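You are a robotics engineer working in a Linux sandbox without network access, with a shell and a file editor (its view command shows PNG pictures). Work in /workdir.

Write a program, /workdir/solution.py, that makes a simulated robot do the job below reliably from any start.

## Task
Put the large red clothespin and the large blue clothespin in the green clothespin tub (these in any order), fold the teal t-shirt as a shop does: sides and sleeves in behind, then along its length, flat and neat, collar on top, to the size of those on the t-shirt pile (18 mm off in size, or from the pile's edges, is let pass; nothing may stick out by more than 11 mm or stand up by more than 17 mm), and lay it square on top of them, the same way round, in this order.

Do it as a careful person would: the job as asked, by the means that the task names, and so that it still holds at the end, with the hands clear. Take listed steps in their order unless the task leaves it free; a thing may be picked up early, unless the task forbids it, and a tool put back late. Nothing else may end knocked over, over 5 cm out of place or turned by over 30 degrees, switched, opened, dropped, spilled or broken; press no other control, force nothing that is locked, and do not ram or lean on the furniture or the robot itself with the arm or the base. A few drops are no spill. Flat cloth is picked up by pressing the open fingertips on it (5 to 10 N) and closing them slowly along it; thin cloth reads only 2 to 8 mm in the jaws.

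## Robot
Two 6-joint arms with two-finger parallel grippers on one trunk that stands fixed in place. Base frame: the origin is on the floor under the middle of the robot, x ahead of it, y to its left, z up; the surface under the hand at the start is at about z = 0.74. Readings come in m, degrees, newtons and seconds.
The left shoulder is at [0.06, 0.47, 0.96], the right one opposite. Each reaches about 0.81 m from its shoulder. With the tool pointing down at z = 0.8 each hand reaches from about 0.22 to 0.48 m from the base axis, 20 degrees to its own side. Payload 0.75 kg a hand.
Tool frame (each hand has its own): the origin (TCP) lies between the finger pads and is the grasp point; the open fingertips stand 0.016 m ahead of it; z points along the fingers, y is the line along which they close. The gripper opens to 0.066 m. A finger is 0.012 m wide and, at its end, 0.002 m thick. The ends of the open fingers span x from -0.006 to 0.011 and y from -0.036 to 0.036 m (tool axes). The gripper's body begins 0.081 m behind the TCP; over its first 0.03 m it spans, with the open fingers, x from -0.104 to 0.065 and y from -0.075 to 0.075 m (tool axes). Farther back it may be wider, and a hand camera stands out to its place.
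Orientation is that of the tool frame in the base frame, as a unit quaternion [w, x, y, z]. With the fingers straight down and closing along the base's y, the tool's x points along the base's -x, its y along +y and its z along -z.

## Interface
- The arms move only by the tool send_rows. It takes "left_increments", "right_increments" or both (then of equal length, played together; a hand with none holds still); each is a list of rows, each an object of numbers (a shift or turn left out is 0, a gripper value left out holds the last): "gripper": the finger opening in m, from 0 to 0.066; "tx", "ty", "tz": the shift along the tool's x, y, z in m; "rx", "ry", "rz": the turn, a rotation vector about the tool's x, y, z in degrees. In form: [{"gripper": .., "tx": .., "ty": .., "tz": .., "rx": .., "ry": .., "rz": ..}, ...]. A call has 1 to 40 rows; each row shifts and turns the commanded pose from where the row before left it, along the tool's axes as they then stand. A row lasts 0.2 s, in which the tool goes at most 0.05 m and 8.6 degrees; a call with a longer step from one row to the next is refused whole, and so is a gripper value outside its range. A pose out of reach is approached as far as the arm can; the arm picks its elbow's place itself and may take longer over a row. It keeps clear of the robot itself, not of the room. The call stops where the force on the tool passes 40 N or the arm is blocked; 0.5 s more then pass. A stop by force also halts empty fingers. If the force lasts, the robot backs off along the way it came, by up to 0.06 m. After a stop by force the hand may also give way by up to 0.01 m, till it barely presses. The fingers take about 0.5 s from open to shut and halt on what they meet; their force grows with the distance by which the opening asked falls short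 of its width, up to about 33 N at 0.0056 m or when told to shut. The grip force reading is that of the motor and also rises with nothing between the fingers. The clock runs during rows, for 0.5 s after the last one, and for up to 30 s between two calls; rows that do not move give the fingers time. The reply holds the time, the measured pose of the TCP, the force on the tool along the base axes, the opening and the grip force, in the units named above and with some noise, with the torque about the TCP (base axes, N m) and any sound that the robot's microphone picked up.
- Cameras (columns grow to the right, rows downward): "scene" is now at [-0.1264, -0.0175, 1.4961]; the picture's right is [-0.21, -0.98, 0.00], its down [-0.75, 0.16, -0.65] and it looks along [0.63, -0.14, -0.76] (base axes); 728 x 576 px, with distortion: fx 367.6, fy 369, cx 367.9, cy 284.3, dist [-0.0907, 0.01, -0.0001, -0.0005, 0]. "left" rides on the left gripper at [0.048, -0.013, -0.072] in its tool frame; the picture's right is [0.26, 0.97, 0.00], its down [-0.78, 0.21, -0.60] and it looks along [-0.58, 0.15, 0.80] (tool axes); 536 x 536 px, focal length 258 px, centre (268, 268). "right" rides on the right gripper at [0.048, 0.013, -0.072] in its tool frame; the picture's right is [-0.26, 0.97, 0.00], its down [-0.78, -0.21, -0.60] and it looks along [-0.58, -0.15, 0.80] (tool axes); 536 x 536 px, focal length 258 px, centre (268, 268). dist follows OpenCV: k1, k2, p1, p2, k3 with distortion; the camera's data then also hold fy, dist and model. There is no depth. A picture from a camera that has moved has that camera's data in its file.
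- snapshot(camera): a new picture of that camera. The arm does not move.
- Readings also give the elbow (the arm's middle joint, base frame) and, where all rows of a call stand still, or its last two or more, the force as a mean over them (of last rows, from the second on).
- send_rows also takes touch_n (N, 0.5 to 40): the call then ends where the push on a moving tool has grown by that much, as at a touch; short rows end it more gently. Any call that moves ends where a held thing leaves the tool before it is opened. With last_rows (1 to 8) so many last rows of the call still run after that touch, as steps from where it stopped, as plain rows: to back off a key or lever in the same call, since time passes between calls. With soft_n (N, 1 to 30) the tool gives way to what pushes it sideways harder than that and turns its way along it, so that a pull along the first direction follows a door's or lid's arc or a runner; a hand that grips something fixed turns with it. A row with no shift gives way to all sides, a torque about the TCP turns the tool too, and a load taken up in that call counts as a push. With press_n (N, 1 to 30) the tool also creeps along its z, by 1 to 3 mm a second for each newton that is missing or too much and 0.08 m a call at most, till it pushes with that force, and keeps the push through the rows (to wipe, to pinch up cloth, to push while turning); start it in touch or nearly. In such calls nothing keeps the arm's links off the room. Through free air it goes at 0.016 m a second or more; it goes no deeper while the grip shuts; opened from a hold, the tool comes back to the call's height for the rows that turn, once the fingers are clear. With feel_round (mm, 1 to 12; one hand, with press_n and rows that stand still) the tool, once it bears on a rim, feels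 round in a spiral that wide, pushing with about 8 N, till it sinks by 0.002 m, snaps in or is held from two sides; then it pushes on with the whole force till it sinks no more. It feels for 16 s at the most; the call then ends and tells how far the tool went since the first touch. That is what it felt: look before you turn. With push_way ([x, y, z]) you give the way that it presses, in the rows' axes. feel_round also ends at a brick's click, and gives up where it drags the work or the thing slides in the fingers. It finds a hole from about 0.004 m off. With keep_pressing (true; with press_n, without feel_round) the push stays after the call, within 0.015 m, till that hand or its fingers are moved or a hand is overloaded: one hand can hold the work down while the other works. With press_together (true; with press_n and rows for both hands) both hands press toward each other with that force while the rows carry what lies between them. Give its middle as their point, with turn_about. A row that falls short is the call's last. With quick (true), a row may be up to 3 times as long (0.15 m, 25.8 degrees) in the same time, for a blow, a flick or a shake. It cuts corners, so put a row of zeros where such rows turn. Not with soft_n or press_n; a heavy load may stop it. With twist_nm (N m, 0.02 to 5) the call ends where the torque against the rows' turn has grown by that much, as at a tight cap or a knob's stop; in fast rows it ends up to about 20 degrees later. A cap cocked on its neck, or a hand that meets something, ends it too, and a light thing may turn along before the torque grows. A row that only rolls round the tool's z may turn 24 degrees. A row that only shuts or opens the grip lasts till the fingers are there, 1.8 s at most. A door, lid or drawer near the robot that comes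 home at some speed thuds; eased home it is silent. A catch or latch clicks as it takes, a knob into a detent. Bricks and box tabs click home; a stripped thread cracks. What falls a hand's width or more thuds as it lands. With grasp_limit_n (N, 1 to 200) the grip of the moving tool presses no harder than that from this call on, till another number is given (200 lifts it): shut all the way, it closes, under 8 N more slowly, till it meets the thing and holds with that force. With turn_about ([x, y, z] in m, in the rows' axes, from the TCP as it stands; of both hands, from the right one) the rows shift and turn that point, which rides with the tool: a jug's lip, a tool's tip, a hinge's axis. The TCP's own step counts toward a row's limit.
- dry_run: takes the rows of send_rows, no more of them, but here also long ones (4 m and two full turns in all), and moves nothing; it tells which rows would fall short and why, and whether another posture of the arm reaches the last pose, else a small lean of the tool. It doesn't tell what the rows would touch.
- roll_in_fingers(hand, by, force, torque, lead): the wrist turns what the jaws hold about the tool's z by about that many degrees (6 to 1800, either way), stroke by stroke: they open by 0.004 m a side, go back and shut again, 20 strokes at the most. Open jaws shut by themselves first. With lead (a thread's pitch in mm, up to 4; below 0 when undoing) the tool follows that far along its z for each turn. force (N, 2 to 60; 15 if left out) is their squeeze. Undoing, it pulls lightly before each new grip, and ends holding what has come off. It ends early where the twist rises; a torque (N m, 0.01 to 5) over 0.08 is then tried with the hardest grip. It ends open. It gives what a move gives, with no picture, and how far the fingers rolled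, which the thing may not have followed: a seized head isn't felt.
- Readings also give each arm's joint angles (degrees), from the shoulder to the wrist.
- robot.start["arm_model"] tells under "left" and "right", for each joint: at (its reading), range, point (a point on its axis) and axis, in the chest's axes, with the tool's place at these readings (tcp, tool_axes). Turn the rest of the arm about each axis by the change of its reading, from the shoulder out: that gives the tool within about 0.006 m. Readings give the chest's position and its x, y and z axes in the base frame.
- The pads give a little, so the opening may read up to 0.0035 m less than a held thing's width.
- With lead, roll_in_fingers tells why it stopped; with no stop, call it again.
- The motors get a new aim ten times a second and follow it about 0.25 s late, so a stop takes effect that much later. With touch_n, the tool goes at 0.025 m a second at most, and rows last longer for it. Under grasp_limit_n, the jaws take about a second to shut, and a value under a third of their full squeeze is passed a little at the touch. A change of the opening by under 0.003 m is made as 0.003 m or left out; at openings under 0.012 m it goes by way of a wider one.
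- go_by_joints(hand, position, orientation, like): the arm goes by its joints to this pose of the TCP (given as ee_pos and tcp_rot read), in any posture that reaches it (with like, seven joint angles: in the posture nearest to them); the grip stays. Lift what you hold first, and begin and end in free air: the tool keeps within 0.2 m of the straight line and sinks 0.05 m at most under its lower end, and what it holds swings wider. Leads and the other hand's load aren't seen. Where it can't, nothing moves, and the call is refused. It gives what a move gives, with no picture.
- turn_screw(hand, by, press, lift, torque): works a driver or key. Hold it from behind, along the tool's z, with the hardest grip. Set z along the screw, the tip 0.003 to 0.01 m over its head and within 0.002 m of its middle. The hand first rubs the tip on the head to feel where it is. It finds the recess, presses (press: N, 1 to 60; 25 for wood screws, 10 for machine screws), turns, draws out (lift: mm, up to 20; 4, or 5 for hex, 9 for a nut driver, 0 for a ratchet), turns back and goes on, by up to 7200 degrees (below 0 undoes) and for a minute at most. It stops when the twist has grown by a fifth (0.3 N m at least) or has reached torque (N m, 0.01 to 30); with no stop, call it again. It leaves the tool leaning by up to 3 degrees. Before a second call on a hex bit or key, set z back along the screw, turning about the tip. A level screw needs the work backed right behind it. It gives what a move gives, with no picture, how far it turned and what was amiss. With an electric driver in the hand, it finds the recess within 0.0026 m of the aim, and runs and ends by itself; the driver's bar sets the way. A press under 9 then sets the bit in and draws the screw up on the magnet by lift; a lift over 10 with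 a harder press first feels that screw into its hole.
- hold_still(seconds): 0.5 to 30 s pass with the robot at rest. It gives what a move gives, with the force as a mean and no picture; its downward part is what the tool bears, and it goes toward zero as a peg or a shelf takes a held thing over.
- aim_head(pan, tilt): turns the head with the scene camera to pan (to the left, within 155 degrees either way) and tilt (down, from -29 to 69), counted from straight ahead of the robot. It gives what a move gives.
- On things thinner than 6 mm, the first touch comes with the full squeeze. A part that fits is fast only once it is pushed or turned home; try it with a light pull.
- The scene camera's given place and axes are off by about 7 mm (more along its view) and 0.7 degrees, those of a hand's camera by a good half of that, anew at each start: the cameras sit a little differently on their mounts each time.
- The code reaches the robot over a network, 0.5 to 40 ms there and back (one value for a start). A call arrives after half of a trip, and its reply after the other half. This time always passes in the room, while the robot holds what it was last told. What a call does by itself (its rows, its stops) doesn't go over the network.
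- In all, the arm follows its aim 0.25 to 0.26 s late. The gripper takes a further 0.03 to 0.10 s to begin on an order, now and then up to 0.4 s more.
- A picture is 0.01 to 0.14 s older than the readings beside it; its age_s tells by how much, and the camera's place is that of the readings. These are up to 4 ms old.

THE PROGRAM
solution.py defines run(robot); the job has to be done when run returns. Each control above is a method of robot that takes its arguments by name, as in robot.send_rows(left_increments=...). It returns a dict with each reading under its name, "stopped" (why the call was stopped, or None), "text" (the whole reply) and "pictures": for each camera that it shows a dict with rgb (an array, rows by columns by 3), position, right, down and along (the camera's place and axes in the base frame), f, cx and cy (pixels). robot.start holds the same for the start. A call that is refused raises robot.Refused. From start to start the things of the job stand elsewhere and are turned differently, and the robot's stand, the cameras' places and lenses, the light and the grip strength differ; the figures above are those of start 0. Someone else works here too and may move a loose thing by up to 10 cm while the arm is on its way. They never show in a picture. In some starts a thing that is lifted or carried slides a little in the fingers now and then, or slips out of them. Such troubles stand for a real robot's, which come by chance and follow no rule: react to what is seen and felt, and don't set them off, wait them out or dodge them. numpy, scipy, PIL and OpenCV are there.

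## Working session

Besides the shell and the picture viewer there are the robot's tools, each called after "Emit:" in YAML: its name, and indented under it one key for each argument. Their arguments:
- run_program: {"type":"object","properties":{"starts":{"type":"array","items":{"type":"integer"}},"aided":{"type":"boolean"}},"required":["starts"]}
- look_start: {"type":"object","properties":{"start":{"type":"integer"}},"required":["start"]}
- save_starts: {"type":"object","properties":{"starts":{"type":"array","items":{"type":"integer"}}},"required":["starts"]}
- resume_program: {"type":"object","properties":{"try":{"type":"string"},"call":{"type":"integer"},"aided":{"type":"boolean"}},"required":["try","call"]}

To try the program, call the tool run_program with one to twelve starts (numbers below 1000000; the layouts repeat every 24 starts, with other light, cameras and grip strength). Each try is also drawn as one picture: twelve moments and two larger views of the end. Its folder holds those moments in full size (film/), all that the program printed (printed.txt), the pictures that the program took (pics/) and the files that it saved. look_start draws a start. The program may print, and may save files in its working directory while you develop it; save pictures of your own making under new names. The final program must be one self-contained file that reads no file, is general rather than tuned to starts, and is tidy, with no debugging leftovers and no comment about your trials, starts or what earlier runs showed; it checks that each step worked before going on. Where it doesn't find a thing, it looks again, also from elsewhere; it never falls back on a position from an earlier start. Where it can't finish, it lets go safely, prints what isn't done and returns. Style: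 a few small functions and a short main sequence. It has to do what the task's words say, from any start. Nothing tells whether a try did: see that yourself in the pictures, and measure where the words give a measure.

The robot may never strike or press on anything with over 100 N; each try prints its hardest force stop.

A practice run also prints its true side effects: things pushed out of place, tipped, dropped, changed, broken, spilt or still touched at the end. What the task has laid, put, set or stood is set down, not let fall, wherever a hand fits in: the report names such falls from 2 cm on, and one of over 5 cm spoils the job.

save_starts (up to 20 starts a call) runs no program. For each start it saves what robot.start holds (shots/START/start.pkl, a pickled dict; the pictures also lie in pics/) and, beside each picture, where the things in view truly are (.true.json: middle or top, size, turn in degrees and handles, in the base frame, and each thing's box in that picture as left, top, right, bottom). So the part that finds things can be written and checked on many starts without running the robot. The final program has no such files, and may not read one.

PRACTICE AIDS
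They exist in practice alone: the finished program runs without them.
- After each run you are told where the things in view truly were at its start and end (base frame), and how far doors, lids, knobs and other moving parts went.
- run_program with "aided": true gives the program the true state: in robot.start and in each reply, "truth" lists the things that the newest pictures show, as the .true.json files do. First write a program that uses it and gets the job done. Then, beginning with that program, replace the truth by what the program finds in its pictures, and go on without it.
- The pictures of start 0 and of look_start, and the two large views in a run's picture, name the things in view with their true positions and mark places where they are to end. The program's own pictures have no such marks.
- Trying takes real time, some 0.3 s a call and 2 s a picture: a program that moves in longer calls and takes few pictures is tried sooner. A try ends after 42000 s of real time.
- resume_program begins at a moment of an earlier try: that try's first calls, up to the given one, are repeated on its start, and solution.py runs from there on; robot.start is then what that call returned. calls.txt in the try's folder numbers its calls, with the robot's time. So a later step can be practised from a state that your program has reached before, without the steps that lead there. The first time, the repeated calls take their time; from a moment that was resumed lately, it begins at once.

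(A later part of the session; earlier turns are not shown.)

```bash
cd /workdir && COLS=6 python3 dev/pk.py 024 all end0 && cp /tmp/m.png /tmp/m1.png && COLS=6 python3 dev/view.py 024 all zfree 0.2 0.65 -0.2 0.45 0.002 0.748 && cp /tmp/m.png /tmp/m2.png; grep -v '!!' runs/024_start0/log.txt | tail -150 | cut -c1-220
```

```text
#66 t=118.4 r=780 l [0.28  0.184 0.77 ] [17  0  0] err=[ 2 -3  2] F=[3.2, -5.0, -1.9] w=0.0038
#66 t=118.4 r=780 r [ 0.292 -0.184  0.768] [115   0   0] err=[1 4 0] F=[5.3, 6.9, -4.3] w=0.0036
#67 t=119.3 r=792 l [0.279 0.187 0.77 ] [17  0  0] err=[ 1  0 -1] F=[1.9, -2.4, -3.1] w=0.035
#67 t=119.3 r=792 r [ 0.292 -0.186  0.768] [115   0   0] err=[ 0  2 -3] F=[4.0, 4.0, -5.5] w=0.0353
#68 t=123.2 r=805 l [0.325 0.497 0.995] [ 0 -1 -1] err=[-5 -3 -5] F=[-1.9, -1.6, -3.5] w=0.035
#68 t=123.2 r=805 r [ 0.324 -0.496  0.99 ] [ 1 -1  1] err=[ -6   4 -10] F=[0.4, 0.3, -5.3] w=0.0353
#69 snap scene layout3 own=[[0.585, 0.225, 0.747], [0.271, 0.198, 0.742], [0.324, -0.131, 0.741], [0.683, -0.123, 0.741]] neck=[0.438, -0.25, 0.742] open=0.9 top=0.766  [-0.003  0.003  0.   ]
<< hem_angle [-87, 0.005]
<< fold_lines [[0.417, 0.216, 0.0], -87.418, [0.441, -0.261, 0.0]]
<< front_rib 0.085
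>> fold_sides [{'left': 0.514, 'near': 0.285, 'strip': [0.411, 0.14, 0.0], 'y': 0.0}, 'pic']
<< hem_angle [-87, 0.005]
<< fold_lines [[0.417, 0.216, 0.0], -87.418, [0.441, -0.261, 0.0]]
>> pinch ['pic', {'left': [0.501, 0.206, 0.0], 'right': [0.53, -0.227, 0.0]}, {'left': -87.418, 'right': 92.582}, 0.003]
#70 t=126.7 r=808 l [0.502 0.203 0.784] [-86   0  -1] err=[ 1 -1  1] F=[-2.6, 1.3, 3.4] w=0.041
#70 t=126.7 r=808 r [ 0.53  -0.223  0.785] [92  0  1] err=[0 2 2] F=[1.3, -0.4, 2.6] w=0.0413
#71 snap left takefarfoldL0 
<< offset [-0.0, 0.005, -0.0]
#72 snap right takefarfoldR0 
<< offset [-0.0, -0.001, -0.0]
#73 t=129.3 r=845 l [0.506 0.202 0.758] [-87   1  -1] err=[ 5 -8 15] F=[-4.7, 2.4, 16.7] w=0.0064
#73 t=129.3 r=845 r [ 0.535 -0.219  0.758] [93  1  1] err=[ 5  8 15] F=[0.0, -0.1, 15.6] w=0.007
<< pinch {'left': [0.501, 0.212, 0.0], 'right': [0.53, -0.229, 0.0]}
#74 t=130.8 r=875 l [0.463 0.215 0.888] [-87  -1   0] err=[ -2  -3 -12] F=[3.8, -5.0, -3.5] w=0.0034
#74 t=130.8 r=875 r [ 0.486 -0.234  0.892] [93 -1  0] err=[ 0  4 -8] F=[9.7, 6.4, -1.0] w=0.0032
#75 t=139.3 r=1019 l [0.39  0.364 0.805] [-80   0  -1] err=[-64 -16  37] F=[-6.8, -0.2, 1.6] w=0.0034
#75 t=139.3 r=1019 r [ 0.473 -0.075  0.805] [100  -1   0] err=[-67  -6  37] F=[-12.4, -10.7, 1.6] w=0.0031
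#76 t=140.6 r=1039 l [0.449 0.373 0.768] [-80   0  -1] err=[-5 -6  0] F=[-7.5, -0.5, 2.5] w=0.0034
#76 t=140.6 r=1039 r [ 0.533 -0.064  0.766] [100   7   7] err=[-7  5 -2] F=[-14.0, -10.8, 2.8] w=0.0031
#77 snap scene zold own=[[0.399, 0.38, 0.742], [0.344, 0.361, 0.742], [0.509, 0.029, 0.741], [0.375, -0.016, 0.747]] neck=[0.466, -0.094, 0.742] open=0.49 top=0.767  [-0.003  0.003  0.   ]
EDGES zold near [-100 -101  -98  -94  -90  -85  -81] far [ 86  89  92  96  97 100 100]
#78 t=141.9 r=1058 l [0.48  0.378 0.768] [-80  -1  -1] err=[-4 -6 -1] F=[-8.6, -0.3, 1.4] w=0.0034
#78 t=141.9 r=1058 r [ 0.563 -0.058  0.765] [100  14  12] err=[-6  6 -3] F=[-9.3, -6.4, 1.7] w=0.0031
#79 snap scene zpull own=[[0.429, 0.385, 0.742], [0.373, 0.366, 0.742], [0.54, 0.035, 0.741], [0.407, -0.011, 0.747]] neck=[0.499, -0.088, 0.742] open=0.49 top=0.767  [-0.003  0.003  0.   ]
EDGES zpull near [-70 -70 -67 -62 -58 -53 -48] far [116 120 123 127 129 133 133]
#80 t=150.5 r=1174 l [0.439 0.372 0.81 ] [-80  -1  -1] err=[-16  -7  42] F=[-7.4, -0.8, 0.7] w=0.0034
#80 t=150.5 r=1174 r [ 0.524 -0.065  0.808] [100   6   6] err=[-16   4  40] F=[-15.4, -11.2, 1.0] w=0.003
#81 t=151.4 r=1187 l [0.451 0.373 0.768] [-80  -1  -1] err=[-4 -6  0] F=[-6.6, 0.0, 2.4] w=0.0034
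#81 t=151.4 r=1187 r [ 0.535 -0.063  0.769] [100   8   7] err=[-5  6  1] F=[-8.9, -7.0, 2.6] w=0.003
#82 snap scene zarc own=[[0.429, 0.384, 0.742], [0.289, 0.355, 0.742], [0.459, 0.025, 0.741], [0.401, -0.005, 0.746]] neck=[0.47, -0.09, 0.742] open=0.57 top=0.771  [-0.003  0.003  0.   ]
EDGES zarc near [-118 -121 -120 -117 -112 -106 -103] far [ 94  94 100 105 110 112 105]
#83 t=160.0 r=1281 l [0.405 0.366 0.798] [-80  -1  -1] err=[-49 -13  30] F=[-6.1, 0.7, 2.0] w=0.0034
#83 t=160.0 r=1281 r [ 0.488 -0.072  0.797] [100   1   2] err=[-52  -3  29] F=[-13.4, -8.6, 1.3] w=0.003
#84 t=161.2 r=1296 l [0.448 0.372 0.769] [-80   0  -1] err=[-6 -7  1] F=[-7.1, 0.1, 2.7] w=0.0034
#84 t=161.2 r=1296 r [ 0.533 -0.064  0.767] [100   7   7] err=[-7  5 -1] F=[-14.5, -10.6, 2.1] w=0.003
#85 snap scene znear own=[[0.399, 0.381, 0.742], [0.301, 0.355, 0.742], [0.467, 0.025, 0.741], [0.375, -0.012, 0.75]] neck=[0.466, -0.094, 0.742] open=0.55 top=0.768  [-0.003  0.003  0.   ]
EDGES znear near [-127 -127 -122 -119 -117 -108 -102] far [ 85  89  92  95  97 101 101]
BEST old {'old': np.float64(0.020373917173644895), 'arc': np.float64(0.020541063534574112), 'near': np.float64(0.02722026120726668)}
#86 t=169.9 r=1393 l [0.393 0.364 0.806] [-80  -1  -1] err=[-61 -15  38] F=[-7.0, -0.6, 1.3] w=0.0034
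#86 t=169.9 r=1393 r [ 0.476 -0.074  0.806] [100  -1   0] err=[-64  -5  38] F=[-13.1, -11.4, 1.3] w=0.003
#87 t=171.2 r=1411 l [0.451 0.373 0.769] [-80   0  -1] err=[-3 -6  1] F=[-7.2, 1.2, 2.3] w=0.0034
#87 t=171.2 r=1411 r [ 0.533 -0.064  0.766] [100   7   7] err=[-7  5 -2] F=[-14.2, -11.6, 1.9] w=0.003
#88 snap scene zbest own=[[0.401, 0.382, 0.742], [0.327, 0.364, 0.742], [0.512, 0.031, 0.741], [0.372, -0.016, 0.748]] neck=[0.467, -0.094, 0.742] open=0.49 top=0.768  [-0.003  0.003  0.   ]
EDGES zbest near [-111 -107  -98  -93  -90  -84  -81] far [86 92 94 96 97 99 99]
#89 t=172.2 r=1423 l [0.45  0.375 0.769] [-80  -1  -1] err=[-4 -4 -2] F=[-4.1, 0.5, 0.5] w=0.0223
#89 t=172.2 r=1423 r [ 0.536 -0.066  0.768] [100   8   7] err=[-4  3 -3] F=[-9.2, -7.6, 1.1] w=0.0218
#90 t=175.8 r=1434 l [0.331 0.5   0.996] [ 0  0 -1] err=[ 1  0 -4] F=[6.1, 0.4, 1.4] w=0.0223
#90 t=175.8 r=1434 r [ 0.332 -0.499  0.998] [0 0 1] err=[ 2  1 -2] F=[7.1, -1.4, 1.6] w=0.0218
#91 snap scene zfree own=[[0.402, 0.382, 0.742], [0.327, 0.365, 0.742], [0.512, 0.034, 0.741], [0.372, -0.014, 0.749]] neck=[0.467, -0.091, 0.742] open=0.5 top=0.76  [-0.003  0.003  0.   ]
EDGES zfree near [-110 -107  -98  -93  -91  -84  -81] far [ 93  93  93  95  97 100 102]
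#92 snap scene foldontopile0 own=[[0.402, 0.382, 0.742], [0.327, 0.365, 0.742], [0.512, 0.034, 0.741], [0.372, -0.014, 0.749]] neck=[0.467, -0.091, 0.742] open=0.5 top=0.76  [-0.003  0.003  0.   ]
<< strip_of ['[..]', -77.737, [0.415, 0.131, 0.0]]
#93 t=177.9 r=1437 r [ 0.6   -0.599  1.108] [ 0 22 -4] err=[  0   1 -12] F=[-13.9, 3.8, -7.5] w=0.0218
#94 snap scene seepile1 own=[[0.402, 0.382, 0.742], [0.327, 0.365, 0.742], [0.512, 0.034, 0.741], [0.372, -0.014, 0.749]] neck=[0.467, -0.091, 0.742] open=0.5 top=0.76  [-0.003  0.003  0.   ]
<< box [[0.484, -0.525, 0.0], -1.102]
>> push_pile [[[0.484, -0.525, 0.0], -1.102], [[0.456, -0.355, 0.0], 20.282], 15]
#95 t=186.3 r=1445 r [ 0.517 -0.48   0.861] [111  -7  15] err=[ -6   7 -17] F=[-0.8, 0.1, -5.3] w=0.0658
#96 t=189.8 r=1447 r [ 0.602 -0.598  1.11 ] [ 0 22 -4] err=[  2   2 -10] F=[-14.8, 3.7, -8.3] w=0.0658
#97 snap scene seepile2 own=[[0.402, 0.382, 0.742], [0.327, 0.365, 0.742], [0.512, 0.034, 0.741], [0.372, -0.014, 0.749]] neck=[0.467, -0.091, 0.742] open=0.5 top=0.76  [-0.003  0.003  0.   ]
<< box [[0.453, -0.36, 0.0], 25.641]
>> push_pile [[[0.453, -0.36, 0.0], 25.641], [[0.41, -0.212, 0.0], 14], 15]
#98 t=198.4 r=1461 r [ 0.424 -0.353  0.792] [104  -5  15] err=[ -4   5 -86] F=[3.6, 0.1, -5.2] w=0.0658
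#99 t=199.3 r=1462 r [ 0.423 -0.354  0.868] [104  -5  15] err=[ -6   5 -10] F=[-0.5, -0.1, -5.2] w=0.0658
#100 t=202.7 r=1464 r [ 0.6   -0.598  1.109] [ 1 22 -4] err=[  0   2 -11] F=[-15.0, 3.5, -8.1] w=0.0658
#101 snap scene seepile3 own=[[0.402, 0.382, 0.742], [0.327, 0.365, 0.742], [0.512, 0.034, 0.741], [0.372, -0.014, 0.748]] neck=[0.466, -0.09, 0.742] open=0.5 top=0.76  [-0.003  0.003  0.   ]
<< box [[0.402, -0.221, 0.0], 21.595]
>> lay_on_pile [['[..]', -77.737, [0.415, 0.131, 0.0]], [[0.402, -0.221, 0.0], 21.595]]
>> take_middle ['[..]', -77.737, [0.415, 0.131, 0.0]]
#102 t=208.1 r=1469 l [0.479 0.148 0.79 ] [-167  -25   -6] err=[6 0 4] F=[2.3, -1.1, 2.7] w=0.0504
#102 t=208.1 r=1469 r [0.344 0.111 0.786] [13 39  8] err=[-3 -2  0] F=[-4.8, -15.1, 3.4] w=0.0508
#103 t=210.5 r=1503 l [0.48  0.144 0.765] [-168  -24   -8] err=[10 -5 20] F=[9.2, -4.3, 16.3] w=0.0076
#103 t=210.5 r=1503 r [0.349 0.12  0.759] [13 41 10] err=[ 0  6 11] F=[0.1, 0.6, 6.7] w=0.007
HANG {'asides': {'left': 0.06, 'right': -0.058}, 'outs': {'left': 26.0, 'right': 41.0}, 'roll': 22, 'wider': 0.013} du [np.float64(0.003), np.float64(-0.003)]
#104 t=215.6 r=1574 l [0.452 0.014 1.075] [-88  31 -35] err=[3 2 3] F=[0.9, -1.4, 3.1] w=0.007
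#104 t=215.6 r=1574 r [ 0.478 -0.135  1.067] [115   7  58] err=[-2  1 -3] F=[-8.3, -2.4, -2.2] w=0.0064
#105 t=221.4 r=1664 l [ 0.286 -0.189  0.816] [-73  26 -30] err=[16  3  3] F=[-2.4, 15.6, 3.9] w=0.007
#105 t=221.4 r=1664 r [ 0.33  -0.324  0.814] [116  -9  48] err=[4 6 3] F=[6.3, 0.4, 0.3] w=0.0064
#106 snap scene m22_13 own=[[0.484, -0.151, 0.786], [0.512, -0.229, 0.787], [0.446, -0.185, 0.791], [0.46, -0.228, 0.804]] neck=[0.5, -0.181, 0.79] open=0.26 top=0.819  [-0.003  0.003  0.   ]
PACKET m22_13 R [ -90  -99 -106 -115 -117] L [ 41  34  37 103 109] near [  18   22 -108 -108 -106] far [112 122  99 114 107]
#107 t=223.0 r=1696 l [ 0.361 -0.156  0.92 ] [-75  29 -28] err=[  2   1 -24] F=[0.3, -0.2, -4.5] w=0.0067
#107 t=223.0 r=1696 r [ 0.41  -0.296  0.936] [120  -5  51] err=[-4  0 -6] F=[-1.0, -0.6, -4.7] w=0.0061
#108 t=229.2 r=1794 l [ 0.283 -0.192  0.816] [-72  26 -29] err=[13  1  3] F=[0.6, -1.7, 3.0] w=0.0067
#108 t=229.2 r=1794 r [ 0.331 -0.322  0.817] [117  -8  47] err=[5 8 6] F=[3.6, 1.7, 5.2] w=0.005
#109 snap scene m8_13 own=[[0.492, -0.14, 0.788], [0.513, -0.245, 0.796], [0.456, -0.193, 0.792], [0.455, -0.225, 0.806]] neck=[0.501, -0.177, 0.791] open=0.27 top=0.819  [-0.003  0.003  0.   ]
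PACKET m8_13 R [ -87 -103 -110 -119 -119] L [ 37  32  97 114 118] near [  15   19 -108 -106 -103] far [110 122 104 120 111]
#110 t=230.9 r=1827 l [ 0.363 -0.151  0.924] [-78  32 -43] err=[  5   2 -17] F=[5.4, -15.1, -2.6] w=0.0066
#110 t=230.9 r=1827 r [ 0.413 -0.294  0.937] [126 -20  71] err=[-4  5 -1] F=[-7.1, 0.5, 1.9] w=0.005
#111 t=237.1 r=1928 l [ 0.284 -0.188  0.816] [-73  28 -38] err=[14  3  5] F=[-1.9, 13.4, 4.7] w=0.0067
#111 t=237.1 r=1928 r [ 0.331 -0.323  0.814] [116 -15  54] err=[4 9 4] F=[7.8, 1.3, 1.8] w=0.005
#112 snap scene m38_13 own=[[0.485, -0.147, 0.784], [0.511, -0.225, 0.788], [0.443, -0.192, 0.789], [0.449, -0.219, 0.807]] neck=[0.493, -0.172, 0.791] open=0.26 top=0.821  [-0.003  0.003  0.   ]
PACKET m38_13 R [ -84  -99 -103 -110 -111] L [ 11  53  60 125 117] near [  15  -48 -110 -109 -103] far [108 109  97 111 108]
#113 t=238.7 r=1957 l [ 0.362 -0.158  0.918] [-76  31 -33] err=[  2   2 -25] F=[0.0, -0.5, -4.4] w=0.0064
#113 t=238.7 r=1957 r [ 0.41  -0.293  0.932] [122 -11  60] err=[-4  1 -8] F=[-0.5, -0.9, -5.4] w=0.0049
#114 t=244.8 r=2059 l [ 0.287 -0.194  0.816] [-73  26 -30] err=[15  3  4] F=[-2.4, 16.3, 4.2] w=0.0065
#114 t=244.8 r=2059 r [ 0.329 -0.32   0.815] [116  -8  48] err=[5 6 4] F=[6.5, 1.0, -0.1] w=0.0049
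#115 snap scene m22_4 own=[[0.49, -0.127, 0.781], [0.515, -0.229, 0.787], [0.454, -0.196, 0.789], [0.452, -0.212, 0.804]] neck=[0.502, -0.178, 0.786] open=0.27 top=0.819  [-0.003  0.003  0.   ]
PACKET m22_4 R [ -82 -100 -108 -117 -119] L [ 36  29  96 112 117] near [  14   21 -112 -107 -103] far [111 120  99 117 109]
#116 t=246.5 r=2087 l [ 0.362 -0.151  0.926] [-76  31 -34] err=[  6   1 -17] F=[5.5, -16.8, -1.7] w=0.0062
#116 t=246.5 r=2087 r [ 0.411 -0.299  0.935] [123 -12  60] err=[-7  3 -5] F=[-4.5, 0.8, -1.9] w=0.0047
#117 t=252.6 r=2173 l [ 0.282 -0.184  0.816] [-73  26 -30] err=[14  3  3] F=[-3.2, 14.9, 3.2] w=0.0062
#117 t=252.6 r=2173 r [ 0.332 -0.327  0.816] [117  -9  48] err=[4 7 4] F=[6.9, 1.0, -0.1] w=0.0047
#118 snap scene m22_22 own=[[0.493, -0.144, 0.778], [0.52, -0.23, 0.784], [0.451, -0.209, 0.793], [0.451, -0.206, 0.805]] neck=[0.502, -0.178, 0.783] open=0.27 top=0.818  [-0.003  0.003  0.   ]
PACKET m22_22 R [ -89 -105 -113 -120 -119] L [  3  42  45 119 119] near [  19   21 -105 -108 -104] far [110 118  96 116 107]
#119 t=254.2 r=2200 l [ 0.361 -0.154  0.92 ] [-76  31 -33] err=[  3   2 -24] F=[-0.5, -0.5, -4.8] w=0.006
#119 t=254.2 r=2200 r [ 0.412 -0.298  0.934] [122 -11  61] err=[-3 -1 -7] F=[-1.6, 0.3, -3.9] w=0.0046
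#120 t=260.4 r=2286 l [ 0.285 -0.188  0.816] [-73  26 -30] err=[15  4  4] F=[-2.2, 14.4, 3.7] w=0.0049
#120 t=260.4 r=2286 r [ 0.332 -0.324  0.816] [116  -9  48] err=[6 6 4] F=[6.9, 0.7, 0.6] w=0.0046
#121 snap scene m22_13b own=[[0.488, -0.137, 0.769], [0.522, -0.227, 0.782], [0.452, -0.209, 0.797], [0.45, -0.19, 0.801]] neck=[0.501, -0.175, 0.78] open=0.27 top=0.819  [-0.003  0.003  0.   ]
PACKET m22_13b R [ -87 -102 -109 -117 -117] L [ 41  35 104 123 123] near [  20   22 -106 -107 -102] far [106 110  96 118 107]
#122 t=267.4 r=2386 l [ 0.265 -0.172  0.831] [-73  25 -29] err=[  8   3 -15] F=[3.4, -17.5, -3.9] w=0.0241
#122 t=267.4 r=2386 r [ 0.326 -0.349  0.839] [116 -10  47] err=[-5  7 -3] F=[-1.5, 1.4, -4.9] w=0.0242
#123 t=271.5 r=2392 l [0.327 0.498 0.995] [ 0 -1 -1] err=[-3 -2 -5] F=[-4.5, -1.0, -3.2] w=0.0241
#123 t=271.5 r=2392 r [ 0.327 -0.498  0.992] [ 0 -1  2] err=[-3  2 -8] F=[-1.0, -1.4, -4.7] w=0.0242
#124 snap scene end0 own=[[0.486, -0.137, 0.769], [0.521, -0.228, 0.781], [0.452, -0.209, 0.796], [0.449, -0.19, 0.8]] neck=[0.5, -0.175, 0.78] open=0.28 top=0.818 [[0.266, -0.169, 0.803], [0.325, -0.34, 0.805], [0.529, 
PACKET end0 R [ -92 -104 -110 -117 -117] L [ 90  94 108 124 121] near [-109 -116 -122 -119 -114] far [105 107  95 115 106]
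#125 t=275.1 r=2395 l [ 0.321 -0.006  0.787] [-68  10 -24] err=[4 1 9] F=[0.7, -1.5, 3.1] w=0.0659
#126 snap left side0 
#127 t=278.5 r=2397 l [0.328 0.497 0.991] [ 1 -1 -1] err=[-2 -3 -9] F=[-1.4, -0.9, -4.2] w=0.0659
>> push_pile [[[0.402, -0.221, 0.0], 21.595], [[0.461, -0.377, 0.0], 20.2], 22]
#128 t=286.4 r=2439 r [ 0.407 -0.236  0.869] [-70   6 -21] err=[ -4   1 -10] F=[-1.1, -0.9, -4.7] w=0.066
#129 t=289.1 r=2441 r [ 0.597 -0.603  1.109] [-1 22 -4] err=[ -3  -3 -11] F=[-13.9, 4.0, -7.5] w=0.066
#130 snap scene seepile4 own=[[0.545, -0.279, 0.769], [0.571, -0.372, 0.781], [0.504, -0.347, 0.796], [0.503, -0.329, 0.8]] neck=[0.554, -0.318, 0.779] open=0.28 top=0.818  [-0.003  0.003  0.   ]
<< box [[0.449, -0.358, 0.0], 20.323]
>> push_pile [[[0.449, -0.358, 0.0], 20.323], [[0.484, -0.525, 0.0], -1.102], 22]
#131 t=297.6 r=2477 r [ 0.494 -0.373  0.866] [-91  -2 -22] err=[ -7   4 -13] F=[-0.9, 0.0, -4.2] w=0.066
#132 t=300.5 r=2479 r [ 0.598 -0.6    1.112] [-1 22 -4] err=[-2  0 -8] F=[-14.5, 4.2, -7.3] w=0.066
#133 snap scene seepile5 own=[[0.595, -0.467, 0.768], [0.586, -0.562, 0.782], [0.532, -0.516, 0.796], [0.538, -0.499, 0.8]] neck=[0.59, -0.506, 0.778] open=0.28 top=0.818  [-0.003  0.003  0.   ]
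<< box [[0.477, -0.507, 0.0], 0.0]
>> carry_tub [{'left': 0.514, 'near': 0.285, 'strip': [0.411, 0.14, 0.0], 'y': 0.0}, [0.55, 0.212, 0.0]]
#134 snap scene find7 own=[[0.595, -0.467, 0.768], [0.586, -0.562, 0.782], [0.532, -0.516, 0.796], [0.538, -0.499, 0.8]] neck=[0.59, -0.506, 0.778] open=0.28 top=0.818  [-0.003  0.003  0.   ]
<< locate [[0.654, 0.426, 0.0], -64]
#135 t=303.7 r=2483 l [0.61  0.409 0.842] [-63  -1  -1] err=[-2  4 -5] F=[-13.4, 1.2, 0.2] w=0.0347
#136 snap scene overtub3 own=[[0.595, -0.467, 0.768], [0.586, -0.562, 0.782], [0.532, -0.516, 0.796], [0.538, -0.499, 0.8]] neck=[0.59, -0.506, 0.778] open=0.28 top=0.818  [-0.003  0.003  0.   ]
<< locate [[0.654, 0.428, 0.0], -64]
#137 t=306.4 r=2486 l [0.612 0.408 0.778] [-63  -1  -1] err=[ -2   2 -15] F=[11.1, -1.1, -3.8] w=0.002
#138 t=308.7 r=2488 l [0.509 0.195 0.778] [-64  -1   0] err=[0 3 1] F=[-8.9, 4.3, 2.8] w=0.002
#139 t=309.7 r=2489 l [0.511 0.195 0.781] [-64  -1   0] err=[2 3 1] F=[-3.0, 2.4, 1.6] w=0.035
#140 t=312.4 r=2490 l [0.331 0.5   0.995] [ 0 -1 -1] err=[ 1  0 -5] F=[6.8, 0.6, 1.5] w=0.035
#141 snap scene find8 own=[[0.595, -0.467, 0.768], [0.586, -0.562, 0.782], [0.532, -0.516, 0.796], [0.538, -0.499, 0.8]] neck=[0.59, -0.506, 0.778] open=0.28 top=0.818  [-0.003  0.003  0.   ]
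<< locate [[0.554, 0.214, 0.0], -66]
```

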